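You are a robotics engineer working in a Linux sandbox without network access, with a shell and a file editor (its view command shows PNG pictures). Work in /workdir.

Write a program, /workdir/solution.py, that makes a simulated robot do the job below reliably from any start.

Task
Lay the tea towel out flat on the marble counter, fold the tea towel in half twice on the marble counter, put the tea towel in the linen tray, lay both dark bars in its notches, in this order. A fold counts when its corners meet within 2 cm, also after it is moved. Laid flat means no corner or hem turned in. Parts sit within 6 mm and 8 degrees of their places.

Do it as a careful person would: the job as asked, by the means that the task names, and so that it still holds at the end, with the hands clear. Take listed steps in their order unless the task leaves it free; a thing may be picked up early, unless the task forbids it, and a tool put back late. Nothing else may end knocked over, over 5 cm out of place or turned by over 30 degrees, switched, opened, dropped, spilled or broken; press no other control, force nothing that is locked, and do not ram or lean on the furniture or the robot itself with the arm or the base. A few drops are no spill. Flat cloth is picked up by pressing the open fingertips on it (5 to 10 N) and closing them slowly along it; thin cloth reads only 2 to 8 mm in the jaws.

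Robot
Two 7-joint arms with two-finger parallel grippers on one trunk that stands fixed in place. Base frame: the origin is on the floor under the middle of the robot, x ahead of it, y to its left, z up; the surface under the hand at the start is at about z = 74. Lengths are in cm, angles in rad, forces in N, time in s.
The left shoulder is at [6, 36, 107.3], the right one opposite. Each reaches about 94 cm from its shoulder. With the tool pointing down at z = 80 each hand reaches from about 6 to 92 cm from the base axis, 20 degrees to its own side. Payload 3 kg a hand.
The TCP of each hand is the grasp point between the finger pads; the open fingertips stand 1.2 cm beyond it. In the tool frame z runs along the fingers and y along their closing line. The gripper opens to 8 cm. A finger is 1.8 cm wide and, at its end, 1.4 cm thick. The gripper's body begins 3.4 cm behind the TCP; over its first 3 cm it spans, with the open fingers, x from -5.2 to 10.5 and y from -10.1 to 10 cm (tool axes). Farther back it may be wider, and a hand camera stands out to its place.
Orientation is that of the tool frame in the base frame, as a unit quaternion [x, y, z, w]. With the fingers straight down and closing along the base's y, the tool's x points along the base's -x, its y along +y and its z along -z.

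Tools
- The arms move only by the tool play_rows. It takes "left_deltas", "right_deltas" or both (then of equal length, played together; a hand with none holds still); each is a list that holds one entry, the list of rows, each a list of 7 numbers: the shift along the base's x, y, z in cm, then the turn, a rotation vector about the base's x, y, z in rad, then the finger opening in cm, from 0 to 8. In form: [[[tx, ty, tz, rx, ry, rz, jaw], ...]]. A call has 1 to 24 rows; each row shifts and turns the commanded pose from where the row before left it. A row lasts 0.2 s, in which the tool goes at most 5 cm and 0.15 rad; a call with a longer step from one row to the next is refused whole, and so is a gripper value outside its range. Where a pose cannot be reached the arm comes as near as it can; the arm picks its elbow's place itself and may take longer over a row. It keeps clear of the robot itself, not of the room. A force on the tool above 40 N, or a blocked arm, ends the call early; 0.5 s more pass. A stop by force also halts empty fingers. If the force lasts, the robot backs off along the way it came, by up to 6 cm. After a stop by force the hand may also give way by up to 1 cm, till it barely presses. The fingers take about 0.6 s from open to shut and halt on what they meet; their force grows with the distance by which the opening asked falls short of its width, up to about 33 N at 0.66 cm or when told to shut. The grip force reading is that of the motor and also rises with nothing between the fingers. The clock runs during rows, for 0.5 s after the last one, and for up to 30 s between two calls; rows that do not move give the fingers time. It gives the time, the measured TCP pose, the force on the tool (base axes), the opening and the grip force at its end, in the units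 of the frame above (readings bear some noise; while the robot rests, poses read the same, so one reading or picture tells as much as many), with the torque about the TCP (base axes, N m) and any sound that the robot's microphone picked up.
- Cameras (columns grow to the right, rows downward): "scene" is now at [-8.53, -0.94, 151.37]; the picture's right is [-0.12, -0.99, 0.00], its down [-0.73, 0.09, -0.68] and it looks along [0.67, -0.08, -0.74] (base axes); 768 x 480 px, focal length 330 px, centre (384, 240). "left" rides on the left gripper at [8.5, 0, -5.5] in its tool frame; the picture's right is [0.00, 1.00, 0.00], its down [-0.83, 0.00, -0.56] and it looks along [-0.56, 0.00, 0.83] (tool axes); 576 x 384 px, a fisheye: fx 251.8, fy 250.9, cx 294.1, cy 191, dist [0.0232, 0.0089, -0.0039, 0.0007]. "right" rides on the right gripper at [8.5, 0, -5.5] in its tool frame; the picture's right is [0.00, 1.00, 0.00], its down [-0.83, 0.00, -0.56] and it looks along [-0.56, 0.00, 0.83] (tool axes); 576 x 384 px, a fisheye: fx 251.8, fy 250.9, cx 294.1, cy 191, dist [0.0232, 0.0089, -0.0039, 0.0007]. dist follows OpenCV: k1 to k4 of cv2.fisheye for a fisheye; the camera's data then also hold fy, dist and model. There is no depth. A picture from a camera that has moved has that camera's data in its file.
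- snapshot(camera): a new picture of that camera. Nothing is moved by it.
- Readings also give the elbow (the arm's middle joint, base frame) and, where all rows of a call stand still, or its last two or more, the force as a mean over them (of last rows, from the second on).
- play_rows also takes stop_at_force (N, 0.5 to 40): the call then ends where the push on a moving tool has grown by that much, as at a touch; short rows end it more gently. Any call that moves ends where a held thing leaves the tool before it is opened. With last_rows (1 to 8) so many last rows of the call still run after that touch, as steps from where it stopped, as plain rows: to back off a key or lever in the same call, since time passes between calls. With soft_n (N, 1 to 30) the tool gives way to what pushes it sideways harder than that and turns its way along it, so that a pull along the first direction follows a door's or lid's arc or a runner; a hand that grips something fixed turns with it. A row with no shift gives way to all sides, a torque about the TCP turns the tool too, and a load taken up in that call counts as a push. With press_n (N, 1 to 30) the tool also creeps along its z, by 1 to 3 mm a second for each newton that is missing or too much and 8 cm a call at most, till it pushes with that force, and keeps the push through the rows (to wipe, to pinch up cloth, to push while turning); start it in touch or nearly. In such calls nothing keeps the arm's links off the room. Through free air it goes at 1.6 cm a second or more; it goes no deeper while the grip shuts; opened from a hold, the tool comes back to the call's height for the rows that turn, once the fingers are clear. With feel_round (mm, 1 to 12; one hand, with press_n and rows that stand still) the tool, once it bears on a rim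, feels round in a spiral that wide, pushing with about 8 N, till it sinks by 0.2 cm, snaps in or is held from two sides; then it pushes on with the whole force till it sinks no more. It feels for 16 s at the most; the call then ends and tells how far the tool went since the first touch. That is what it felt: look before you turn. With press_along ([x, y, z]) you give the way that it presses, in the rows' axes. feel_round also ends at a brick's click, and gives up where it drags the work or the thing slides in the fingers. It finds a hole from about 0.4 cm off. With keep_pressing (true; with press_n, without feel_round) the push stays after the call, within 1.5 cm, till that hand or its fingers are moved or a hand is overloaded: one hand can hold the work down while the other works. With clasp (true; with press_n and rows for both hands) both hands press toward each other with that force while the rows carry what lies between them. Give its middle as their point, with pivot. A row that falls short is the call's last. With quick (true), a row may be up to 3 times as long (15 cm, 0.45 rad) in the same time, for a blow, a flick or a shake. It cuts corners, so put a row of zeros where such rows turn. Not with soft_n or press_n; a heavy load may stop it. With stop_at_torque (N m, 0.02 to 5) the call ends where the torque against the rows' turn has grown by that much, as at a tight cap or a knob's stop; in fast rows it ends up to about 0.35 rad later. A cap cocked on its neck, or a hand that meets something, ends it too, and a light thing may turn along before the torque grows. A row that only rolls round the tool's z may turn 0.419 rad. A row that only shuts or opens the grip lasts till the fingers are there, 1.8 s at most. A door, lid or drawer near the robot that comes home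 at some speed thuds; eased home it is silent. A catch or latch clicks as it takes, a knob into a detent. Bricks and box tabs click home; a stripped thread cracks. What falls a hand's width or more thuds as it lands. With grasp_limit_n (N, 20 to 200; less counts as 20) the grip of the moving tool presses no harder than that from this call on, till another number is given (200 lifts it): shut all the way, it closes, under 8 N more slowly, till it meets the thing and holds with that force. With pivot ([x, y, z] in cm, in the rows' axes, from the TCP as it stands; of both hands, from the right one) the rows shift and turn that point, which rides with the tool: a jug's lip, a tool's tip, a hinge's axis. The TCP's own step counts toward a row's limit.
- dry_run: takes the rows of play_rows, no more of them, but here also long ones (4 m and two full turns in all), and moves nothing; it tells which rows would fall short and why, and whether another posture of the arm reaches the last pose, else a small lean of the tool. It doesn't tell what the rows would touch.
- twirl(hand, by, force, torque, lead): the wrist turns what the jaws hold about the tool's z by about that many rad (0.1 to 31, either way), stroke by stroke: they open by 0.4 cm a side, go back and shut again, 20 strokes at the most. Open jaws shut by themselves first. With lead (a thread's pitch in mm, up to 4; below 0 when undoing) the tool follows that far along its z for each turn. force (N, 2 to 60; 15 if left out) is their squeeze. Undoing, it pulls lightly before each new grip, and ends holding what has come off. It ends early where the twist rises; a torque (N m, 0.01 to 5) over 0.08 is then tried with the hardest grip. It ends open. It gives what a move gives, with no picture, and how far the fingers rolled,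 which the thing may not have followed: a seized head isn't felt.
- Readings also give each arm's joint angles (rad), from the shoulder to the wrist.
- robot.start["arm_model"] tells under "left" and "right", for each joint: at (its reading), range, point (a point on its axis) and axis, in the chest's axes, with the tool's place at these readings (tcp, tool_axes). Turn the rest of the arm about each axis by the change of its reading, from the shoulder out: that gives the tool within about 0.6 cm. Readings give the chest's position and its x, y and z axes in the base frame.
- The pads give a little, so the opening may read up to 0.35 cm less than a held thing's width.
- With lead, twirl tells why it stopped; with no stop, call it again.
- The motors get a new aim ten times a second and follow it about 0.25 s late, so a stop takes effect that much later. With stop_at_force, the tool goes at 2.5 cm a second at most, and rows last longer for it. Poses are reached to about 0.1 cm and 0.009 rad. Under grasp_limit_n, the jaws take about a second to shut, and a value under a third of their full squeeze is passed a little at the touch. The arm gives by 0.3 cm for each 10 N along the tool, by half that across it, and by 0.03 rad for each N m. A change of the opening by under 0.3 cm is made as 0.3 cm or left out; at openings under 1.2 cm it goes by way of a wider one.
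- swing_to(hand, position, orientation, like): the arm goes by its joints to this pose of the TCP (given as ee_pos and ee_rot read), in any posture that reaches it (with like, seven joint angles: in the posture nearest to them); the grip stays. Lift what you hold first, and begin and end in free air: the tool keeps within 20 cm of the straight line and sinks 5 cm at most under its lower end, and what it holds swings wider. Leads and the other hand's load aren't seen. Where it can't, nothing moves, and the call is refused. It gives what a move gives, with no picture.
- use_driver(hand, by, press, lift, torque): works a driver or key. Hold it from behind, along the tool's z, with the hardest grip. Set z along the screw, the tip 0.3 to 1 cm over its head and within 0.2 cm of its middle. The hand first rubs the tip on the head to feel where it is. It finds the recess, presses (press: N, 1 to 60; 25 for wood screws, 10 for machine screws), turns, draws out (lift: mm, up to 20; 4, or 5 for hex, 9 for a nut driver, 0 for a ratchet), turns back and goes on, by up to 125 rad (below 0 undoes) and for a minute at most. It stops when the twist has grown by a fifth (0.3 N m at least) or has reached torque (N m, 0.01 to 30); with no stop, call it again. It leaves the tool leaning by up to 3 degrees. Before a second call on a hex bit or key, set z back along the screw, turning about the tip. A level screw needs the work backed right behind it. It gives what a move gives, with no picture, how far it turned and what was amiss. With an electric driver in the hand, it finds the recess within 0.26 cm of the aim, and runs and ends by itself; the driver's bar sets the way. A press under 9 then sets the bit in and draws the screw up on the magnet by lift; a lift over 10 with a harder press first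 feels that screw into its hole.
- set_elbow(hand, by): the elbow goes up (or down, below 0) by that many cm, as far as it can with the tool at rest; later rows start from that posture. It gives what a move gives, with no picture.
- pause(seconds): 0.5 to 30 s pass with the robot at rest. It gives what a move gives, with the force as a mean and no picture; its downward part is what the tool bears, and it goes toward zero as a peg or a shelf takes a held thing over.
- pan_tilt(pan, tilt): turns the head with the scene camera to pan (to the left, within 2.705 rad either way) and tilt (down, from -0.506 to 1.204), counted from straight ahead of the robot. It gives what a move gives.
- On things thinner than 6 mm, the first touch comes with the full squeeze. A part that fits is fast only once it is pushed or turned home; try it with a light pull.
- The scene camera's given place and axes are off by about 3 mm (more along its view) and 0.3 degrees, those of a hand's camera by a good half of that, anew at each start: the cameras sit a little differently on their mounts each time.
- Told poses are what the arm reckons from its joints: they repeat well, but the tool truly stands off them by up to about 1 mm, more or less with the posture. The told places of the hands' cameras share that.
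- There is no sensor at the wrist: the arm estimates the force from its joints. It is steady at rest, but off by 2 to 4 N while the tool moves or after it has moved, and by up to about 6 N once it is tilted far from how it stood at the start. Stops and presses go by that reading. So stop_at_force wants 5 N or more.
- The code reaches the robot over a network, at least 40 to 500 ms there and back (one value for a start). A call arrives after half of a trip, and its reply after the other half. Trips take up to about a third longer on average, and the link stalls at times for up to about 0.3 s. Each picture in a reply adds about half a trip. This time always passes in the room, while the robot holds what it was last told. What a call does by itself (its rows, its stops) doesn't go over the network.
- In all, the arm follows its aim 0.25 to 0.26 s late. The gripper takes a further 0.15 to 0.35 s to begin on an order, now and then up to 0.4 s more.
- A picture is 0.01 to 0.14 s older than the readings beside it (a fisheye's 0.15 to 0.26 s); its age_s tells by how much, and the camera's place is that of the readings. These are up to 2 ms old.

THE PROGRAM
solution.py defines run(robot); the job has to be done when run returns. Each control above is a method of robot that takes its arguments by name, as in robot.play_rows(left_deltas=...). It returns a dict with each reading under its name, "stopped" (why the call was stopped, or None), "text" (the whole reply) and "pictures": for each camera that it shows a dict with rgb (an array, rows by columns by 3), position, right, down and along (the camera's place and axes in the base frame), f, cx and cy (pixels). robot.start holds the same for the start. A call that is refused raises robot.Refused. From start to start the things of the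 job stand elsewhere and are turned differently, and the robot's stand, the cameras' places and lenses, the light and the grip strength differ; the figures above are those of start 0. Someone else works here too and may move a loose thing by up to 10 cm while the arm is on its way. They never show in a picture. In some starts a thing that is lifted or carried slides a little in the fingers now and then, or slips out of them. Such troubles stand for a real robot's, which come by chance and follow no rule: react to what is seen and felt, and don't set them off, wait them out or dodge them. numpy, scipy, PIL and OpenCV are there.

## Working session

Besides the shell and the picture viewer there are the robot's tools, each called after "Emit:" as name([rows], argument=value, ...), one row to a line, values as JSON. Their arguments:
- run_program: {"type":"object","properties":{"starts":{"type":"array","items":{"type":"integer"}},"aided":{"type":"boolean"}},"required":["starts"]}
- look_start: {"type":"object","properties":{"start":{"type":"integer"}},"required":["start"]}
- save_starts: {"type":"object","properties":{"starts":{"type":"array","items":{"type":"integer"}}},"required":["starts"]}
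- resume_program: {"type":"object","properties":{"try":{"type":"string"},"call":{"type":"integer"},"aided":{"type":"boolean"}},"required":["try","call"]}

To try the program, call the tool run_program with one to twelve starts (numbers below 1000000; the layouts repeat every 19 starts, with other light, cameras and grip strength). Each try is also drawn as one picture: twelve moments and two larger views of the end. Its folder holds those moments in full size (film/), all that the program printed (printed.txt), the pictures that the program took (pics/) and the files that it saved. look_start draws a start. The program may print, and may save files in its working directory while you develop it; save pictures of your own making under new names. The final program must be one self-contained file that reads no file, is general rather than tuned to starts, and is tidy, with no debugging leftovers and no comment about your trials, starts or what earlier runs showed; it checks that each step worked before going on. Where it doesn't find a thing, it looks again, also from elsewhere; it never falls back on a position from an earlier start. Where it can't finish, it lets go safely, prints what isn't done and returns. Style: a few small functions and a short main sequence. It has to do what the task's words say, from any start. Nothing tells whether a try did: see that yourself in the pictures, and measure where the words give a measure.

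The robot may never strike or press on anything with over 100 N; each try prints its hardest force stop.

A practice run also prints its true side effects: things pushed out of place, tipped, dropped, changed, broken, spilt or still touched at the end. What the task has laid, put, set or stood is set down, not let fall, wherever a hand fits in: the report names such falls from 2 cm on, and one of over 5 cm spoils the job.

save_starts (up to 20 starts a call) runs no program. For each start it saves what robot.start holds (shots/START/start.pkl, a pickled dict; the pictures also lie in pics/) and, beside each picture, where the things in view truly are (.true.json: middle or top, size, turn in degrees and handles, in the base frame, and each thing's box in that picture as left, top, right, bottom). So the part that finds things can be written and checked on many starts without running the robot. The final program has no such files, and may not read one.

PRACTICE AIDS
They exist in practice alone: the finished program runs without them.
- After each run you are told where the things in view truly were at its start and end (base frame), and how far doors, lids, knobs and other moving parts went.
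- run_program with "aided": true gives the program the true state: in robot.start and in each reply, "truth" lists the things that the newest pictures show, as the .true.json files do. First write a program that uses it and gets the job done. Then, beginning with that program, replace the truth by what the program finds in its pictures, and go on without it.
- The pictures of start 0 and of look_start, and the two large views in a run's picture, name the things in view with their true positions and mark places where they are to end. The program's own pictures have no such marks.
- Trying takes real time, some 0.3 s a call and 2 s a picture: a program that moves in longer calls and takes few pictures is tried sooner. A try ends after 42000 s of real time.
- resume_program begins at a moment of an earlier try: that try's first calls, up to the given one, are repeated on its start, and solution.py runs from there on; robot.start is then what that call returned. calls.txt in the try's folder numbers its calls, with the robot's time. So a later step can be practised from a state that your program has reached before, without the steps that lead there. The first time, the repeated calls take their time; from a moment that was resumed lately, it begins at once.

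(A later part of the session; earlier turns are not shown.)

```bash
cd /workdir; cat src/p0_head.py src/p3_move.py
```

```text
"""Spread a tea towel, fold it twice, put it in the linen tray and lay two bars across it.

Lengths are in cm and angles in degrees, in the robot's base frame.
"""
from collections import namedtuple
from contextlib import suppress
from itertools import product, takewhile

import cv2
import numpy as np
from scipy import ndimage
from scipy.optimize import least_squares, minimize
from scipy.spatial.distance import pdist
from scipy.spatial.transform import Rotation

TOP = 74.0                      # height of the counter
TOUCH = 75.4                    # TCP height with the fingertips on cloth
LONG, SHORT = 45.0, 35.0        # the towel's sides
STRIPE = 1.765                  # width of its stripes
PUSH = 10                       # N with which the fingertips bear on cloth
CLEAR = 0.10                    # the worst misfit of a corner that lies open
INSET = 1.7                     # a corner is pinched this far along its hem
SPAN = 41.2                     # between the hands when they hold a long hem taut
SKEW = (1.9, 0.0)               # of the spread towel, with which its layers come out even, for either face up
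CREEP = 0.35                    # how far the upper layers creep inward when the folded towel is carried
DROP = 16.2                     # from a hand that holds the first fold to the hems
DIAGONAL = 38                   # angle between its diagonal and its long sides
TRAY = (28.0, 22.8)             # outer size of the tray
WALL = 11.0                     # how far its notched walls stand from its middle
RIM, END_WALL = 78.6, 77.3      # heights of its notched walls and of its end walls
NOTCH, NOTCH_FLOOR = 6.0, 77.3  # how far the notches lie from its middle, and their height
BAR = (24.4, 1.6)               # length and thickness of a bar
GRIP_HEIGHT = 1.5               # of the TCP over a held bar's underside
TRIES, ROUNDS = 8, 28           # fresh starts with the towel, and rounds of looking and acting in a step
PATIENCE = 3000                 # seconds after which the towel is given up
NEAREST, FARTHEST = 38.0, 88.0  # the hands move freely only between these values of x
CRAMPED, REACH = 40.0, 76.0     # and pinch well only between these distances from their shoulders
HANDS = ("left", "right")
SIDE = {"left": 1, "right": -1}
SHOULDER = {"left": np.array([6, 36, 107.3]), "right": np.array([6, -36, 107.3])}
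MID_YAW = {"left": -65, "right": 35}    # the middle of each wrist's turning range
POSTURE = [0, 0, 0, 2.3, 0, 1, 0]       # joint angles with the elbow up
DOWN = Rotation.from_quat([0, 1, 0, 0])


class Trouble(Exception):
    """A step did not work out."""


def unit(v):
    return np.asarray(v, float) / np.linalg.norm(v)


def way(angle):
    return np.array([np.cos(np.radians(angle)), np.sin(np.radians(angle))])


def heading(v):
    return np.degrees(np.arctan2(v[1], v[0]))


def left_of(v):
    return np.array([-v[1], v[0]])


# ---------------------------------------------------------------- moving

def pose(at, z, yaw, lean=0.0, pitch=0.0):
    """A hand's pose: it faces the heading yaw; its fingers point down, but to the right by lean and ahead by pitch."""
    return np.array([at[0], at[1], z, yaw, lean, pitch], float)


def raised(spot, z):
    return pose(spot, z, *spot[3:])


def reach(hand, at):
    return np.linalg.norm(at[:2] - SHOULDER[hand][:2])


def wrist_turn(hand, yaw):
    """The heading as it lies within the hand's turning range."""
    return (yaw - MID_YAW[hand] + 180) % 360 - 180 + MID_YAW[hand]


Edge = namedtuple("Edge", "at along inward dip", defaults=[0.0])


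def over(hand, edge, z):
    """The pose over a point of an edge, with the jaws across it and tilted down outside it by its dip."""
    return pose(edge.at, z, wrist_turn(hand, heading(edge.along)), -edge.dip * left_of(edge.along) @ edge.inward)


def orientation(hand, spot):
    """The tool's orientation for a pose, tipped outward where the arm is too short for it and inward where cramped."""
    out, angles = spot[:3] - SHOULDER[hand], np.arange(-40, 80) * 0.015
    turn = Rotation.from_euler("xyz", [-spot[4], -spot[5], spot[3]], degrees=True) * DOWN
    tips = Rotation.from_rotvec(np.outer(angles, unit([out[1], -out[0], 0]))) * turn
    fingers = tips.apply([0, 0, 1])
    wrist = out - 20.7 * fingers
    along = (wrist * fingers).sum(1)
    stretch = np.hypot(along, np.linalg.norm(wrist - along[:, None] * fingers, axis=1) - 8.8)
    strain = np.abs(stretch - np.clip(stretch, 27, 70))
    return tips[int(np.argmin(strain + 0.5 * np.abs(angles)))]


class Arms:
    """Both arms and the cameras."""

    def __init__(self, robot):
        self.robot, self.state = robot, dict(robot.start)
        self.jaw = {hand: self.opening(hand) for hand in HANDS}
        self.white = {}

    def at(self, hand):
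        return np.array(self.state[hand + "_ee_pos"], float)

    def turn(self, hand):
        return Rotation.from_quat(self.state[hand + "_ee_rot"])

    def here(self, hand, z=None):
        """The upright pose nearest to the hand's, at height z if that is given."""
        q = (self.turn(hand) * DOWN.inv()).as_quat()
        yaw = wrist_turn(hand, np.degrees(2 * np.arctan2(q[2], q[3])))
        return pose(self.at(hand), z or self.at(hand)[2], yaw)

    def aloft(self, hand, z):
        """The upright pose over the hand, at height z or more."""
        x, y, height, yaw = self.here(hand)[:4]
        return pose((max(x, NEAREST), y), max(z, height), yaw)

    def opening(self, hand):
        return min(self.state[hand + "_opening"], 8.0)

    def holds(self, hand):
        return self.jaw[hand] == 0 and self.opening(hand) > 0.06

    def play(self, rows, **options):
        """Play rows for one or both hands and tell whether they were cut short."""
        for first in range(0, max(map(len, rows.values()), default=0), 24):
            deltas = {hand + "_deltas": [np.asarray(r[first:first + 24], float).tolist()] for hand, r in rows.items()}
            try:
                self.state.update(self.robot.play_rows(**deltas, **options))
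            except self.robot.Refused as refusal:
                raise Trouble(f"a move was refused: {refusal}") from refusal
            if self.state["stopped"]:
                return True
        return False

    def leg(self, hand, start, turn, end, count):
        """The rows that take a hand from a pose, held at the given turn, to another."""
        extra = (turn * orientation(hand, start).inv()).as_rotvec()
        turns = Rotation.concatenate([Rotation.from_rotvec(extra * (1 - s)) * orientation(hand, start + (end - start) * s)
                                      for s in np.linspace(0, 1, count + 1)])
        shift = np.tile((end - start)[:3] / count, (count, 1))
        return np.c_[shift, (turns[1:] * turns[:-1].inv()).as_rotvec(), np.full(count, self.jaw[hand])]

    def rows(self, paths, step):
        """The rows that take the hands through their lists of poses together."""
        rows, starts = {hand: [] for hand in paths}, {hand: (self.here(hand), self.turn(hand)) for hand in paths}
        for ends in zip(*paths.values()):
            count, excess = 1, 2
            while excess > 1 and count < 200:
                legs = {hand: self.leg(hand, *starts[hand], end, count) for hand, end in zip(paths, ends)}
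                excess = max(np.linalg.norm(leg[:, :6].reshape(-1, 2, 3) / [[step], [0.145]], axis=2).max()
                             for leg in legs.values())
                count = int(np.ceil(count * excess))
            for hand, end in zip(paths, ends):
                rows[hand] += list(legs[hand])
                starts[hand] = end, orientation(hand, end)
        return rows

    def move(self, step=4.8, **paths):
        """Move the hands through their lists of poses, by at most step in a row."""
        laden = [hand for hand in paths if self.holds(hand)]
        if self.play(self.rows(paths, step)):
            raise Trouble(self.state["stopped"].split(";")[0])
        for hand, path in paths.items():
            if np.linalg.norm(self.at(hand) - path[-1][:3]) > 1.5:
                raise Trouble(f"the {hand} hand did not get where it was sent")
            if hand in laden and not self.holds(hand):
                raise Trouble(f"the {hand} hand has lost what it held")

    def feel(self, force, **paths):
        """Move slowly and tell whether a push of that force ended the move."""
        return self.play(self.rows(paths, 0.5), stop_at_force=force)

    def shift(self, **ways):
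        """Shift the hands as they are turned."""
        count = 1 + int(max(map(np.linalg.norm, ways.values())) / 2.5)
        self.play({hand: [[*np.divide(by, count), 0, 0, 0, self.jaw[hand]]] * count for hand, by in ways.items()})

    def grip(self, width, *hands):
        self.jaw.update(dict.fromkeys(hands, width))
        self.shift(**dict.fromkeys(hands, (0, 0, 0)))

    def press(self, force, **steps):
        """Bear down on what lies under the fingertips, then go on through rows while pressing.

        The push is lighter near the shoulder, where the arm is stiff and a sliding fingertip judders.
        """
        if min(reach(hand, self.at(hand)) for hand in steps) < CRAMPED - 3:
            force = min(force, 6)
        steps = {hand: [[0] * 6 + [self.jaw[hand]]] * 4 + rows for hand, rows in steps.items()}
        for first in range(0, max(map(len, steps.values())), 24):
            self.play({hand: rows[first:first + 24] for hand, rows in steps.items()}, press_n=force)

    def touch_down(self, **spots):
        """Bring the hands to just over their poses, or to whatever the fingertips meet first."""
        self.move(**{hand: [raised(spot, max(self.at(hand)[2] - 4, 80.5)), raised(spot, 80.5)]
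                     for hand, spot in spots.items()})
        self.feel(10, **{hand: [raised(spot, spot[2] + 0.8)] for hand, spot in spots.items()})

    def pinch(self, width, **edges):
        """Press the open fingertips on the cloth and close them along it, farther in if they catch nothing.

        One finger sweeps an edge inward against the other. Where an edge has no inward, both close alike.
        """
        widths, step = np.linspace(width, 1.4, round((width - 1.4) / 0.6) + 1, retstep=True)
        for beyond, dip in ((2, 0), (1.3, 2), (-0.3, 0)):
            self.jaw.update(dict.fromkeys(edges, width))
            self.touch_down(**{hand: over(hand, Edge(at + (width / 2 - beyond) * inward, along, inward,
                                                     max(dip, least)), TOUCH)
                               for hand, (at, along, inward, least) in edges.items()})
            self.press(PUSH, **{hand: [[*edge.inward * -step / 2, 0, 0, 0, 0, w] for w in widths[1:]]
                                for hand, edge in edges.items()})
            self.grip(0, *edges)
            edges = {hand: edge for hand, edge in edges.items() if not self.holds(hand)}
            if not edges:
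                return
        raise Trouble("the pinch caught no cloth")

    def rise(self, *hands, z=88):
        self.move(**{hand: [self.here(hand, max(81.5, self.at(hand)[2])), self.aloft(hand, z)] for hand in hands})

    def release(self, width, *hands):
        self.grip(width, *hands)
        self.rise(*hands)

    def stroke(self, force, width, **paths):
        """Press the fingertips on something at the first of some poses and slide it through the others."""
        self.grip(width, *paths)
        self.move(**{hand: [raised(path[0], 88)] for hand, path in paths.items()})
        self.touch_down(**{hand: path[0] for hand, path in paths.items()})
        self.press(force, **self.rows({hand: [raised(spot, self.at(hand)[2]) for spot in path[1:]]
                                       for hand, path in paths.items()}, 0.6))
        self.rise(*paths)

    def untwist(self, hand):
        """Bring an arm whose joints have wandered back to its plain posture, with the hand where it is."""
        if abs(self.state[hand + "_joint angles"][2]) > 0.8:
            with suppress(self.robot.Refused):
                self.state.update(self.robot.swing_to(hand=hand, position=self.at(hand).tolist(), like=POSTURE,
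                                                      orientation=self.turn(hand).as_quat().tolist()))

    def attempts(self, count):
        """Count attempts for as long as there is time for them."""
        return takewhile(lambda _: self.state["t"] < PATIENCE, range(count))

    def rest(self, seconds):
        self.state.update(self.robot.pause(seconds=seconds))

    def look(self, camera):
        pic = self.robot.snapshot(camera=camera)["pictures"][camera]
        if camera not in self.white:
            self.white[camera] = marble_white(pic["rgb"])
        return balanced(pic, self.white[camera])
```

```bash
cd /workdir; cat src/p4_towel.py
```

```text
# ---------------------------------------------------------------- finding the way about

Site = namedtuple("Site", "front left back lane")


def first_sight(arms):
    for tilt in (0.85, 0.7, 1.0, 0.85):
        counter = find_counter(arms.look("scene"))
        if counter:
            return counter
        arms.robot.pan_tilt(pan=0, tilt=tilt)
    raise Trouble("the marble counter does not show")


def look_with_both(arms, x, y, z):
    arms.move(left=[pose((x, y + 22), z, 0)], right=[pose((x, y - 22), z, 0)])
    arms.rest(0.5)
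    return [arms.look(hand) for hand in HANDS]


def survey(arms):
    """The marble's edges, how far back it is free, and the y of the middle of the towel's place."""
    rough = first_sight(arms)
    fronts = [seen.front for seen in map(find_counter, look_with_both(arms, rough.front + 11, rough.left - 50, 107))
              if seen and abs(seen.front - rough.front - 1.5) < 2.5]
    counter = Counter(max(fronts, default=rough.front + 1.5) + 0.25, rough.left)
    card = find_card(look_with_both(arms, counter.front + 23, counter.left - 46, 116), counter)
    lane = np.clip(counter.left - 34, 8, 21)
    back = min([counter.front + 45] + [x for x, y in card if y > lane - 24])
    return Site(*counter, max(back, counter.front + 30), lane)


def parked(site, hand):
    return pose((site.front + 10, site.lane + {"left": 26, "right": -44}[hand]), 104, 0)


def see_cloth(arms, site, hand, z=TOP + 0.1):
    cloth = Cloth(arms.look(hand), site, z)
    if cloth.mask.sum() < 60 * cloth.res ** 2:
        raise Trouble("the towel does not show")
    return cloth


def view(arms, site, hand, at, height, z=TOP + 0.1):
    """The towel at the level z, as one hand's camera sees it from over a place."""
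    arms.jaw[hand] = 1.5
    arms.move(**{hand: [pose((max(at[0], NEAREST), at[1]), height, 0)]})
    return see_cloth(arms, site, hand, z)


def overview(arms, site):
    """The towel as seen from over its place, or else from over the tray."""
    arms.move(right=[parked(site, "right")])
    with suppress(Trouble):
        cloth = view(arms, site, "left", (site.front + 12, site.lane + 2), 107)
        if cloth.points(cloth.mask)[:, 1].mean() > site.lane - 28:
            return cloth
    arms.move(left=[parked(site, "left")])
    return view(arms, site, "right", (site.front + 12, site.lane - 44), 107)


def abreast(y, span, *points):
    """Paths for both hands, facing each other, through points (x, z) or (x, z, tilt of the fingers toward the robot)."""
    return {hand: [pose((x, y + side * span / 2), z, -90 * side, side * sum(tilt)) for x, z, *tilt in points]
            for hand, side in SIDE.items()}


def put_down(arms, site):
    """Lift what cloth the hands hold clear of the counter's edge, lower it on to the counter and take them away."""
    apart = arms.at("left") - arms.at("right")
    if np.linalg.norm(apart) < 22:
        arms.grip(4, "left")
        arms.shift(left=[*14 * unit(apart[:2]), 3])
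    laden = [hand for hand in HANDS if arms.holds(hand) and (arms.at(hand)[2] > 80 or arms.at(hand)[0] < site.front)]
    idle = [hand for hand in HANDS if hand not in laden]
    if idle:
        with suppress(Trouble):
            arms.release(4, *idle)
            arms.move(**{hand: [parked(site, hand)] for hand in idle})
    if laden:
        high, paths = 128 if idle else 110, {}
        shift = site.lane - np.mean([arms.at(hand)[1] - 6 * SIDE[hand] for hand in laden])
        for hand in laden:
            x, y, _, yaw = arms.aloft(hand, high)[:4]
            paths[hand] = [pose((min(x, site.front + 28), y), high, yaw),
                           *(pose((site.front + 16, y + shift), z, yaw) for z in (high, 81))]
        with suppress(Trouble):
            arms.move(step=3, **paths)
        with suppress(Trouble):
            arms.release(4, *laden)


# ---------------------------------------------------------------- spreading the towel

def slide(arms, width, **ways):
    """Press on the cloth at one point and slide it to another.

    Near the shoulder the wrist is bent, so that it does not judder.
    """
    pitch = {hand: np.clip(2.5 * (min(reach(hand, at) for at in points) - 48), -20, 0) for hand, points in ways.items()}
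    arms.stroke(PUSH, width, **{hand: [pose(at, TOUCH, 0, 0, pitch[hand]) for at in points]
                                for hand, points in ways.items()})


def long_edge(corner):
    """The point of the long hem that is pinched to hold a corner."""
    across = left_of(corner.long)
    return Edge(corner.at + INSET * corner.long, corner.long, across * np.sign(across @ corner.short))


def handed(corner, hand):
    """The corner with that hem taken as its long one which the hand would hold at the front of the flat towel."""
    if (left_of(corner.long) @ corner.short > 0) == (hand == "left"):
        return corner
    return corner._replace(long=corner.short, short=corner.long)


def can_pinch(site, hand, corner):
    spot = over(hand, long_edge(handed(corner, hand)), TOUCH)
    return (reach(hand, spot) < 80 and abs(spot[3] - MID_YAW[hand]) < 155
            and site.front - 1.5 < spot[0] < site.back - 9)


def draw_in(arms, site, hand, corner):
    """Slide a corner inward if it lies too near the shoulder or the counter's edge to be pinched."""
    edge = long_edge(corner)
    lack = site.front + 0.3 - (edge.at - 2 * edge.inward)[0]
    shift = (lack + 1.5) * way(0) * (lack > 0)
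    while reach(hand, edge.at + shift) < CRAMPED:
        shift += 2 * way(-50 * SIDE[hand])
    if shift.any():
        x, y = corner.at + 5 * unit(corner.long + corner.short)
        at = np.array([max(x, site.front + 2), y])
        slide(arms, 0, **{hand: (at, at + shift)})
    return corner._replace(at=corner.at + shift)


def pinch_corner(arms, site, hand, corner):
    """Hover over a corner and pinch it if it lies open in a close picture; tell whether it did."""
    corner = draw_in(arms, site, hand, handed(corner, hand))
    arms.jaw[hand] = 6
    arms.move(**{hand: [over(hand, long_edge(corner), z) for z in (max(arms.at(hand)[2] - 8, 88), 87)]})
    for again in (handed(c, hand) for c in find_corners(Cloth(arms.look(hand), site), CLEAR)):
        if np.linalg.norm(again.at - corner.at) < 4 and again.long @ corner.long > 0.7:
            arms.pinch(4.8, **{hand: long_edge(again)})
            return True
    return False


def pinch_tip(arms, hand, cloth, outward):
    """Pinch the part of the towel that stands out farthest in a direction, from its sides so that it gets no dog-ear.

    Far from the shoulder, where the hand leans outward, the jaws close across the arm so that both fingers touch.
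    """
    tip = tip_of(cloth, outward)[0]
    along = heading(outward if reach(hand, tip) < REACH + 2 else tip - SHOULDER[hand][:2])
    edge = Edge(tip, way(MID_YAW[hand] + (along - MID_YAW[hand] + 90) % 180 - 90), np.zeros(2))
    arms.move(**{hand: [over(hand, edge, max(arms.at(hand)[2] - 8, 92))]})
    arms.pinch(5.4, **{hand: edge})


def pinch_flap(arms, site, cloth):
    """Pinch one of the narrowest tips of the towel's outline with the left hand."""
    tips = [(outward, *tip_of(cloth, outward)) for outward in map(way, range(0, 360, 15))]
    tips = [(area * np.random.uniform(1, 1.5), outward) for outward, (x, y), area in tips
            if site.front + 3 < x < site.back - 9 and site.lane - 24 < y < site.left - 3]
    if not tips:
        return fetch_towel(arms, site, cloth)
    pinch_tip(arms, "left", cloth, min(tips, key=lambda tip: tip[0])[1])


def fetch_towel(arms, site, cloth):
    """Pinch a towel that has strayed from its place anywhere, to bring it back."""
    points = cloth.points(~cloth.grown(~cloth.mask, 3) & (cloth.x > site.front + 1))
    if not len(points):
        raise Trouble("the towel is out of reach")
    at = points[np.argmin(np.linalg.norm(points - points.mean(0) - np.random.normal(0, 2, 2), axis=1))]
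    hand = "left" if at[1] > site.lane - 20 else "right"
    arms.move(**{other: [pose((max(at[0], NEAREST), at[1]), 100, 0) if other == hand else parked(site, other)]
                 for other in HANDS})
    arms.pinch(6, **{hand: Edge(at, way(0), np.zeros(2))})
    arms.rise(hand)
    raise Trouble("the towel has to come back to its place")


def trail(arms, site, path):
    """Hang the towel from the left hand and draw it along the counter, so that its lowest corner trails behind.

    The path holds points (y, z), with y counted from where it ends. The towel hangs free at the second one.
    """
    x = site.front + 13
    end = min(site.left - 4, site.lane + 28, np.sqrt(REACH ** 2 - x ** 2) - 3)
    spots = [pose((x, end + y), z, -90) for y, z in path]
    arms.move(left=[pose((x, arms.at("left")[1]), 104, arms.here("left")[3]), *spots[:2]],
              right=[parked(site, "right")] * 3)
    arms.rest(1)
    arms.move(step=3, left=spots[2:])


def pinch_tail(arms, site):
    """Trail the towel, lower down if it hangs short, and pinch its end with the right hand."""
    for path in (((-39, 138), (-54, 136), (-50, 132), (-21, 122), (0, 101)),
                 ((-25, 118), (-40, 114), (-37, 107), (-18, 94), (0, 80))):
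        trail(arms, site, path)
        head = arms.at("left")[1]
        for _ in range(3):
            cloth = view(arms, site, "right", (site.front + 11, head - 42), 102)
            if head - tip_of(cloth, way(-90))[0][1] < 19:
                break
            with suppress(Trouble):
                pinch_tip(arms, "right", cloth, way(-90))
                return arms.rise("right", z=82)
    raise Trouble("the towel does not trail")


def lay_diagonal(arms, site):
    """Stretch the towel, held by opposite corners, and lay it as a triangle whose free corners point at the robot."""
    y = min(site.lane + 29, site.left - 5) - 25
    span = np.clip(np.linalg.norm(arms.at("left") - arms.at("right")), 27.5, 46)
    near, far = site.front - 3, min(site.front + 30, site.back - 7)
    tilt = max(3 * (NEAREST - 2 - near), 0)
    arms.move(**abreast(y, span, (site.front + 10, 108), (near, 106, tilt)))
    arms.feel(8, **abreast(y, 51, (near, 106, tilt)))
    span = arms.at("left")[1] - arms.at("right")[1] - 2
    arms.move(step=2.5, **abreast(y, span, (near, 100, tilt), (near + 7, 96, tilt / 2), (far, 84)))
    arms.release(4, "right")


def pinch_mate(arms, site):
    """Pinch the triangle's free corner that shares a long hem with the one in the left hand, if it lies on top."""
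    held = arms.at("left")[:2]
    cloth = view(arms, site, "right", (site.front + 9, held[1] - 36), 101)
    for corner in (handed(c, "right") for c in find_corners(cloth, CLEAR)):
        hem = held - corner.at
        if (SHORT + 0.5 < np.linalg.norm(hem) < LONG + 1 and hem[0] > 7 and unit(hem) @ corner.long > 0.8
                and can_pinch(site, "right", corner) and lies_on_top(cloth, corner)):
            return pinch_corner(arms, site, "right", corner)
    return False


def lay_flat(arms, site):
    """Hang the towel by its long hem and lay it down toward the robot."""
    arms.rise(*HANDS, z=84)
    arms.move(**abreast(site.lane, 35, (site.front + 14, 115)))
    arms.feel(10, **abreast(site.lane, SPAN, (site.front + 14, 115)))
    span = arms.at("left")[1] - arms.at("right")[1]
    if span < 38:
        raise Trouble("the hands hold no long hem")
    x = min(np.clip(site.back + 2.5, site.front + 37.5, site.front + 42), FARTHEST)
    tilt = np.interp(x, (FARTHEST - 6, FARTHEST), (-10, -25))
    arms.move(step=3, **abreast(site.lane, span, (x, 113, tilt), (x, 110.5, tilt)))
    arms.rest(1.5)
    arms.move(step=3.5, **abreast(site.lane, span, (x - 8, 105.5, tilt), (x - 33.5, 79.8),
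                                  (min(x - 33.5, front_line(site) + 4), 79.8)))
    arms.release(5, *HANDS)


def front_line(site):
    """The x at which the spread towel's near hem belongs: behind the counter's edge if there is room for that."""
    return np.clip(site.back - SHORT - 0.5, site.front - 2.5, max(site.front + 1.5, NEAREST - 2))


def slide_sheet(arms, site, points, x):
    """Press on the spread towel at two points and slide them till they lie abreast at x."""
    goals = np.c_[[x, x], site.lane + np.array([0.5, -0.5]) * np.linalg.norm(points[0] - points[1])]
    slide(arms, 8, **dict(zip(HANDS, zip(points, goals))))


def smooth(arms, site, sheet):
    """Slide the towel till its near hem hangs over the counter's edge and falls open, and draw it back."""
    x, hem = max(site.front + 2, NEAREST), site.front - 7
    slide_sheet(arms, site, sheet.at([14, -14], [x - hem - SHORT / 2] * 2), x)
    depth = min(30, site.back - 5 - front_line(site))
    slide_sheet(arms, site, np.array([(hem + depth, site.lane + y) for y in (14, -14)]), front_line(site) + depth)


def square_up(arms, site, sheet):
    """Slide the spread towel on to its place."""
    depth = 9 if sheet_corners(sheet)[:2, 0].mean() > front_line(site) + 2 else min(28, site.back - 6 - front_line(site))
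    slide_sheet(arms, site, sheet.at([14, -14], [depth - SHORT / 2] * 2), front_line(site) + depth + 0.5)


def unskew(arms, site, sheet, by):
    """Stretch the spread towel's shorter diagonal, so that its far hem goes so far to the left."""
    depth = min(SHORT - 4, site.back - 6 - sheet_corners(sheet)[:2, 0].mean())
    left, right = sheet.at([LONG / 2 - 4, 4 - LONG / 2], np.array([depth, 4])[::1 if by > 0 else -1] - SHORT / 2)
    pull = (0.5 + 0.5 * abs(by)) * unit(left - right)
    slide(arms, 0, left=(left, left + pull), right=(right, right - pull))


def spread_by_corner(arms, site, cloth):
    """From one corner, get the one opposite, then the other end of its long hem, and lay the towel down.

    Where a corner does not show, the towel is left stretched out, which brings others to light.
    """
    corners = [c for c in find_corners(cloth, CLEAR + 0.02) if can_pinch(site, "left", c) and c.at[1] > site.lane - 20]
    corners.sort(key=lambda c: c.misfit + 0.02 * (handed(c, "left") is not c) + 0.002 * (c.at[0] - c.at[1])
                 + 0.004 * max(CRAMPED - reach("left", c.at), 0))
    arms.move(right=[arms.aloft("right", 95), parked(site, "right")])
    by_corner = any(pinch_corner(arms, site, "left", corner) for corner in corners[:3])
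    if not by_corner:
        pinch_flap(arms, site, overview(arms, site))
    pinch_tail(arms, site)
    lay_diagonal(arms, site)
    if by_corner and pinch_mate(arms, site):
        lay_flat(arms, site)
    else:
        arms.release(4, "left")


def in_place(site, sheet):
    near = sheet_corners(sheet)[:2]
    behind = near[:, 0] - front_line(site)
    return -1.8 < behind.min() and behind.max() < 7 and np.ptp(behind) < 5 and abs(near[:, 1].mean() - site.lane) < 6


def spread(arms, site):
    """Lay the towel out flat, and give how it lies."""
    remedies = pulls = 0
    squeezed = max(front_line(site) + SHORT - site.back, 0)
    for done in arms.attempts(ROUNDS):
        cloth, sheet = overview(arms, site), None
        for hand in HANDS:
            arms.untwist(hand)
        with suppress(Trouble):
            sheet = fit_sheet(cloth, site)
        uneven = sheet and unevenness(cloth, sheet, site.front + 0.5, pulls) > 1 + min(0.08 * done, 0.5) + 0.25 * squeezed
        try:
            if not sheet or sheet.misfit > 0.14 or (uneven and remedies > 1):
                remedies = pulls = 0
                spread_by_corner(arms, site, cloth)
            elif uneven:
                remedies, pulls = remedies + 1, 0
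                smooth(arms, site, sheet)
            elif not in_place(site, sheet):
                square_up(arms, site, sheet)
            elif abs(lacking_skew(sheet)) > 0.5 and pulls < 2:
                pulls += 1
                unskew(arms, site, sheet, lacking_skew(sheet))
            else:
                return sheet
        except Trouble as trouble:
            print("Spreading the towel again:", trouble)
            put_down(arms, site)
    raise Trouble("the towel is not laid flat")
```

```bash
cd /workdir; cat src/p5_fold.py src/p6_bars.py
```

```text
# ---------------------------------------------------------------- folding

def hem_middle(sheet, side):
    """Where the left (1) or the right (-1) short hem is pinched for the first fold."""
    at, behind = sheet.at([side * (LONG / 2 - 2.5)] * 2, np.array([0, 4]) + 0.22 * side + 0.06)
    return Edge(at, -side * left_of(unit(behind - at)), np.zeros(2))


def fold_once(arms, site, sheet):
    """Lift the towel by the middles of its short hems and lay it down doubled, with its open side to the robot.

    Its hems come up over the counter's edge, which keeps their corners from turning under.
    """
    arms.jaw.update(left=4.8, right=4.8)
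    arms.move(**{hand: [over(hand, hem_middle(sheet, side), z) for z in (92, 88)] for hand, side in SIDE.items()})
    arms.pinch(4.8, **{hand: hem_middle(fit_end(Cloth(arms.look(hand), site), sheet, side), side)
                       for hand, side in SIDE.items()})
    left, right = arms.at("left"), arms.at("right")
    span, edge, x = np.linalg.norm(left - right), site.front, site.front + 20.5
    arms.move(step=3, **abreast(site.lane, span, ((left[0] + right[0]) / 2, 94), (edge - 4, 94)))
    arms.rest(1)
    arms.move(step=2.5, **abreast(site.lane, span, (edge - 4, 89.5), (edge + 3, 89.5), (edge + 10, 87, 10),
                                  (x - 6, 81, 25), (x - 3.5, 77.7, 25), (x, 77.6, 25)))


def swing_path(left, right, shift):
    """The way from the fold's left end round the front to its right end, which it misses by a shift."""
    middle, half = (left + right) / 2, np.linalg.norm(left - right) / 2
    arc = ((0, 0.975, 5, 10), (25, 0.9, 8, 2), (60, 0.85, 10, 0), (110, 0.85, 10, -4), (140, 0.9, 8, -14),
           (160, 0.965, 5.5, -21), (179, 1.015, 3.8, -25))
    return [pose(middle + share * half * way(90 + turn) + shift * min(turn / 160, 1), TOP + height, turn - 90, lean)
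            for turn, share, height, lean in arc]


def see_corners(arms, site, z):
    """A plan of the place where the corners are to meet, taken while the left hand holds the towel."""
    with suppress(Trouble):
        arms.move(right=[pose((max(site.front + 6, NEAREST), site.lane - 36), 97, 0)])
    cloth = see_cloth(arms, site, "right", z)
    arms.move(right=[parked(site, "right")])
    return cloth


def with_mate(corner, fold):
    """A corner, and the one that is as much too short as it is too long for a fold held at that place."""
    return np.array([corner, (2 * (fold[0] - DROP) - corner[0], corner[1])])


def fold_again(arms, site, reds, slack):
    """Let go of the fold's right end and swing its left end on to it, once more if it lands well off.

    Tell whether the corners meet within the slack. If they do not, this fold is opened again.
    """
    left, right = arms.at("left")[:2], arms.at("right")[:2]
    arms.release(6, "right")
    lower = with_mate(outermost(see_corners(arms, site, TOP + 0.3)) + 0.2, right)
    shift, back = np.array([0.1, -0.9]), []
    for _ in range(2):
        path = swing_path(left, right, shift)
        arms.move(step=2.5, left=back + path[3 * bool(back):])
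        cloth = see_corners(arms, site, TOP + 0.8)
        top = fit_top(cloth, reds, outermost(cloth))
        upper = with_mate(top.at(LONG / 2, SHORT / 2), arms.at("left") + CREEP)
        meet = top.misfit < 0.075 and pdist(np.vstack([lower, upper, outermost(cloth) + CREEP])).max() < slack
        miss = lower.mean(0) - upper.mean(0)
        if meet or np.linalg.norm(miss) < 0.9:
            break
        shift, back = shift + np.clip(0.85 * miss, -1.5, 1.5), path[-2:1:-1]
    if not meet:
        arms.move(step=2.5, left=path[-2::-1] + [pose(left, TOP + 3.8, -90, 25)])
    arms.release(6, "left")
    return meet


def unfold(arms, site, reds):
    """Pinch the once folded towel's top layer by its corners and lay the towel out again."""
    top = fit_flap(overview(arms, site), reds)
    edges = {hand: Edge(top.at(side * (LONG / 2 - INSET), 3 - SHORT / 2), way(-90 * side), np.zeros(2))
             for hand, side in SIDE.items()}
    arms.move(**{hand: [over(hand, edge, 92)] for hand, edge in edges.items()})
    arms.pinch(4.2, **edges)
    lay_flat(arms, site)


# ---------------------------------------------------------------- into the tray

def see_pack(arms, site, hand, at, inward, z=TOP + 0.7):
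    """A plan of the twice folded towel and its corners, as seen looking inward from its short open end."""
    cloth = view(arms, site, hand, at, z + 24, z)
    return cloth, check_size(in_order(outline(cloth, site.front + 0.9), inward), SHORT / 2, LONG / 2, 2.5)


def pat(arms, hand, quad, z):
    """Press the tips of the folded towel's open corners flat, where they lie at the level z."""
    inward = unit(quad[2] - quad[0])
    arms.stroke(PUSH, 0, **{hand: [pose(quad[0] + 1.2 * inward, TOUCH + z - TOP, heading(inward) - 90 * SIDE[hand])]})


def see_tray(arms, site, looks=0):
    """The tray's pose and the picture that shows it, from other places after many looks."""
    arms.jaw["right"] = 8
    for x, y in np.roll([(11, -86), (11, -78), (11, -94), (20, -86)], -max(looks - 4, 0), 0):
        arms.move(right=[pose((site.front + x, site.left + y), 106, 0)])
        pic = arms.look("right")
        for tray in find_boxes(pic, site, TRAY_BOX):
            return tray, pic
    raise Trouble("the tray does not show")


def slide_to_edge(arms, site, quad, overhang):
    """Turn and slide the folded towel till its open corner stands out over the counter's edge; give its corners."""
    goal = np.array([site.front - overhang - 0.3, site.lane - 9])
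    for slack in (0.6, 0.6, 0.7, 0.9):
        corner, inward = quad[0], unit(quad[2] - quad[0])
        turn = heading(inward) / 2
        if abs(corner[0] - site.front + overhang) < slack and abs(turn) < 7 * slack:
            return quad
        arms.stroke(8, 8, left=(pose(corner + 12 * inward, TOUCH, turn), pose(goal + 12 * way(0), TOUCH, -turn)))
        _, quad = see_pack(arms, site, "left", goal + 14 * way(0), way(DIAGONAL))
    raise Trouble("the towel does not slide to the edge")


def scoop_pose(site, y, back, down, width):
    """The pose with the lower fingertip so far back and down from the counter's edge, and the upper one over the cloth.

    The hand lies as flat as the trunk lets it.
    """
    lean = np.clip(3.5 * (site.front - max(back, 1.9) - 18), 25, 65)
    fingers, upward = way(lean - 90), way(lean)
    tip = np.array([site.front - back, TOP - min(down, max(width * upward[1] - 2.1, 0.3))])
    x, z = tip - 1.2 * fingers + width / 2 * upward
    return pose((x, y), z, 90, lean)


def take_corners(arms, site, y):
    """Scoop the overhanging corners up with the lower finger, and lift the towel if the grip has all four."""
    scoop = np.array([(1.0, 4.4, 8), (1.1, 3.4, 7), (1.5, 2.3, 6), (1.9, 1.3, 5), (1.9, 0.5, 4),
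                      (1.2, 0.3, 3.4), (0.6, 0.2, 2.8), (0.6, 0, 2), (0.6, -0.1, 1.4)])
    entry, path = scoop_pose(site, y, 4.5, 4.4, 8), [scoop_pose(site, y, *row) for row in scoop]
    at = lambda x, z, lean: pose((site.front + x, y), z, 90, lean)
    arms.jaw["right"] = 8
    arms.move(left=[parked(site, "left")] * 2, right=[at(8, 94, 0), raised(entry, 82)])
    arms.move(step=2, right=[entry, path[0]])
    arms.play({"right": np.c_[np.diff(path, axis=0)[:, :3], np.zeros((len(path) - 1, 3)), scoop[1:, 2]]})
    arms.grip(0, "right")
    if arms.opening("right") < 0.37:
        arms.grip(4, "right")
        arms.move(step=2, right=[raised(entry, 82)])
        arms.move(right=[at(8, 94, 0), parked(site, "right")])
        return False
    arms.move(step=2.5, right=[at(0, 81, path[0][4] - 10), at(5, 93, 20), at(14, 104, 0)])
    return True


def put_in_tray(arms, site):
    """Lift the folded towel by its corners and lay it down along its diagonal, into a near corner of the tray."""
    _, quad = see_pack(arms, site, "left", (site.front + 12, site.lane - 11), way(90))
    pat(arms, "left", quad, TOP + 0.3)
    for overhang in (4, 5, 4):
        quad = slide_to_edge(arms, site, quad, overhang)
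        tray, _ = see_tray(arms, site)
        if take_corners(arms, site, quad[0, 1]):
            break
    else:
        raise Trouble("the grip misses the corners")
    toward = tray.angle - DIAGONAL
    at = lambda ahead, aside, z, lean=0: pose(tray.at + ahead * way(toward) + aside * way(toward + 90),
                                              z, toward + 90, lean)
    arms.move(step=3, right=[at(15.5, 0, 105.5)])
    arms.rest(1)
    arms.move(step=2, right=[at(15, 0, 102), at(15, 0, 99), at(11.5, -1.5, 93),
                             at(3.5, -3.5, 86), at(-3.5, -2.5, 82, 15)])
    arms.feel(10, right=[at(-9, -0.5, 79.4, 20)])
    arms.release(4, "right")


def check_stowed(arms, site):
    """Make sure that the towel lies neatly folded in the tray, and pat its corners down."""
    tray, _ = see_tray(arms, site)
    cloth, quad = see_pack(arms, site, "right", tray.at - (2, 0), way(tray.angle), TOP + 1.5)
    if np.linalg.norm(quad.mean(0) - tray.at) > 3.5 or fit_pack(cloth, quad).misfit > 0.09:
        raise Trouble("the towel does not lie neatly in the tray")
    pat(arms, "right", quad, TOP + 1.1)


def stow_towel(arms, site):
    """Spread the towel, fold it twice and put it in the tray, starting over where a step goes wrong."""
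    for done in arms.attempts(TRIES):
        try:
            sheet = spread(arms, site)
            fold_once(arms, site, sheet)
            if fold_again(arms, site, sheet.reds, 1.75 + 0.05 * done):
                put_in_tray(arms, site)
                return check_stowed(arms, site)
            print("Opening the towel again: its corners do not meet")
            unfold(arms, site, sheet.reds)
        except Trouble as trouble:
            print("Starting over with the towel:", trouble)
            put_down(arms, site)
    raise Trouble("the towel is not folded and in the tray, and no bar is laid")


# ---------------------------------------------------------------- the bars

def over_bar(bar, z):
    return pose(bar.at, z, bar.angle)


def slid(bar, by):
    return Pose(bar.at + by * way(bar.angle), bar.angle)


def take_bar(arms, bar, bottom):
    """Grip a bar and lift it, after another look from close by if it lies on the counter."""
    arms.jaw["right"] = 3.1
    if bottom == TOP:
        arms.move(right=[pose(bar.at + 4 * way(bar.angle - 90), 88, bar.angle - 90)])
        bar = fit_box(arms.look("right"), bar_box(bottom), bar)
        if not bar:
            raise Trouble("the bar is no longer where it was")
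    spot = over_bar(bar, bottom + GRIP_HEIGHT)
    arms.move(right=[raised(spot, 86), raised(spot, max(79.5, spot[2] + 3))])
    if arms.feel(10, right=[spot]) and arms.at("right")[2] > spot[2] + 0.6:
        raise Trouble("something is in the fingers' way")
    arms.grip(0, "right")
    if abs(arms.opening("right") - BAR[1]) > 0.4:
        raise Trouble("the grip missed the bar")
    arms.move(step=2.5, right=[raised(spot, spot[2] + 6)])


def seat_bar(arms, line):
    """Lower the held bar into a pair of notches, feeling for them where it comes down on the rim."""
    seated, clear = NOTCH_FLOOR + GRIP_HEIGHT, RIM + GRIP_HEIGHT + 1.2
    wiggle = [[*way(line.angle + 90) * 0.15 * x, 0, 0, 0, 0.02 * turn, 0]
              for x, turn in ((1, 0), (-2, 0), (1, 0), (0, 1), (0, -1), (0, -1), (0, 1))]
    for miss in (0, 0.35, -0.35, 0.7, -0.7, 0):
        spot = over_bar(line._replace(at=line.at + miss * way(line.angle - 90)), clear)
        height = max(clear, arms.at("right")[2])
        arms.move(step=3, right=[arms.here("right", height), raised(spot, height), spot])
        if not arms.feel(6, right=[raised(spot, seated - 0.8)]):
            break
        if arms.at("right")[2] > seated + 0.35:
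            arms.press(7, right=wiggle)
        if arms.at("right")[2] < seated + 0.8:
            return
    raise Trouble("the bar does not find the notches")


def move_bar(arms, bar, bottom, line):
    """Bring a bar into a pair of notches, or else set it down on what lies under it."""
    try:
        take_bar(arms, bar, bottom)
        seat_bar(arms, line)
    except Trouble as trouble:
        print("Laying a bar again:", trouble)
        if arms.holds("right"):
            arms.feel(10, right=[arms.here("right", TOUCH)])
    arms.release(3.1, "right")


def underside(arms, bar):
    """Touch the top of a bar that lies on the tray, and give the height of its underside."""
    arms.grip(0, "right")
    arms.move(right=[over_bar(bar, 88), over_bar(bar, 83)])
    touched = arms.feel(8, right=[over_bar(bar, TOUCH + 2.5)])
    bottom = arms.at("right")[2] - TOUCH + TOP - BAR[1]
    arms.rise("right")
    if not touched:
        raise Trouble("no bar is felt where one shows")
    return bottom


def mend_bar(arms, site, rough, bottom, line):
    """Bring a bar that lies awry on the tray into a pair of notches.

    It is looked at end on, in case it leans, and gripped where no wall is under the fingers.
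    """
    arms.jaw["right"] = 8
    arms.move(right=[over_bar(slid(rough, -5), 104)])
    for bar in find_raised_bars(arms.look("right"), site, bottom):
        if abs((bar.at - rough.at) @ way(rough.angle + 90)) < 4:
            room = {by: abs(abs((slid(bar, by).at - line.at) @ way(line.angle)) - WALL) for by in (0, -2.5, 2.5)}
            by = 0 if room[0] > 2.5 else max(room, key=room.get)
            return move_bar(arms, slid(bar, by), bottom, slid(line, by))
    raise Trouble("a bar does not show where it is felt")


def fetch_bar(arms, site, pic, tray, line):
    """Bring a bar that lies in no notch toward the given ones: one that fell on the tray, or the nearest loose one."""
    filled = [notches for notches in notch_lines(tray) if bar_lies_in(pic, notches)]
    loose = [bar for bar in find_boxes(pic, site, bar_box(TOP)) if not over_tray(bar, tray)]
    for bar in find_raised_bars(pic, site, NOTCH_FLOOR) if len(filled + loose) < 2 else []:
        if over_tray(bar, tray) and all(np.linalg.norm(bar.at - notches.at) > 3 for notches in filled):
            return mend_bar(arms, site, bar, underside(arms, bar), line)
    if not loose:
        raise Trouble("a bar does not show")
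    bar, *others = sorted(loose, key=lambda bar: bar.at[0])
    if outside(bar.at, tray, TRAY) < 3.9 or any(outside(bar.at, other, BAR) < 3 for other in others):
        return arms.stroke(5, 8, right=[pose(bar.at + (0, y), TOUCH + BAR[1], bar.angle - 90) for y in (0, 19)])
    return move_bar(arms, bar, TOP, line)


def sits_well(arms, site, line):
    """Feel whether a bar is down in its notches and look whether it is on their middle; lay it again if it is not."""
    bottom = underside(arms, line)
    if abs(bottom - NOTCH_FLOOR) > 0.4:
        mend_bar(arms, site, line, bottom, line)
        return False
    arms.jaw["right"] = 8
    arms.move(right=[pose(line.at + 3 * way(line.angle - 90), 90, line.angle - 90)])
    shift = bar_shift(arms.look("right"), line)
    if abs(shift) > 0.45:
        move_bar(arms, slid(line, shift), NOTCH_FLOOR, line)
    return abs(shift) <= 0.45


def lay_bars(arms, site):
    """Lay a bar in each pair of notches, looking after each one."""
    for done in range(ROUNDS):
        tray, pic = see_tray(arms, site, done)
        empty = [line for line in notch_lines(tray) if not bar_lies_in(pic, line)]
        try:
            if empty:
                fetch_bar(arms, site, pic, tray, empty[0])
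            elif all(sits_well(arms, site, line) for line in notch_lines(tray)):
                return
        except Trouble as trouble:
            print("Looking at the bars again:", trouble)
    raise Trouble("the bars are not both in their notches")


def run(robot):
    arms = Arms(robot)
    try:
        site = survey(arms)
        stow_towel(arms, site)
        lay_bars(arms, site)
        print("The towel lies folded in the tray, under both bars.")
    except Trouble as trouble:
        print("Not done:", trouble)
        with suppress(Trouble):
            arms.release(4, *HANDS)
```

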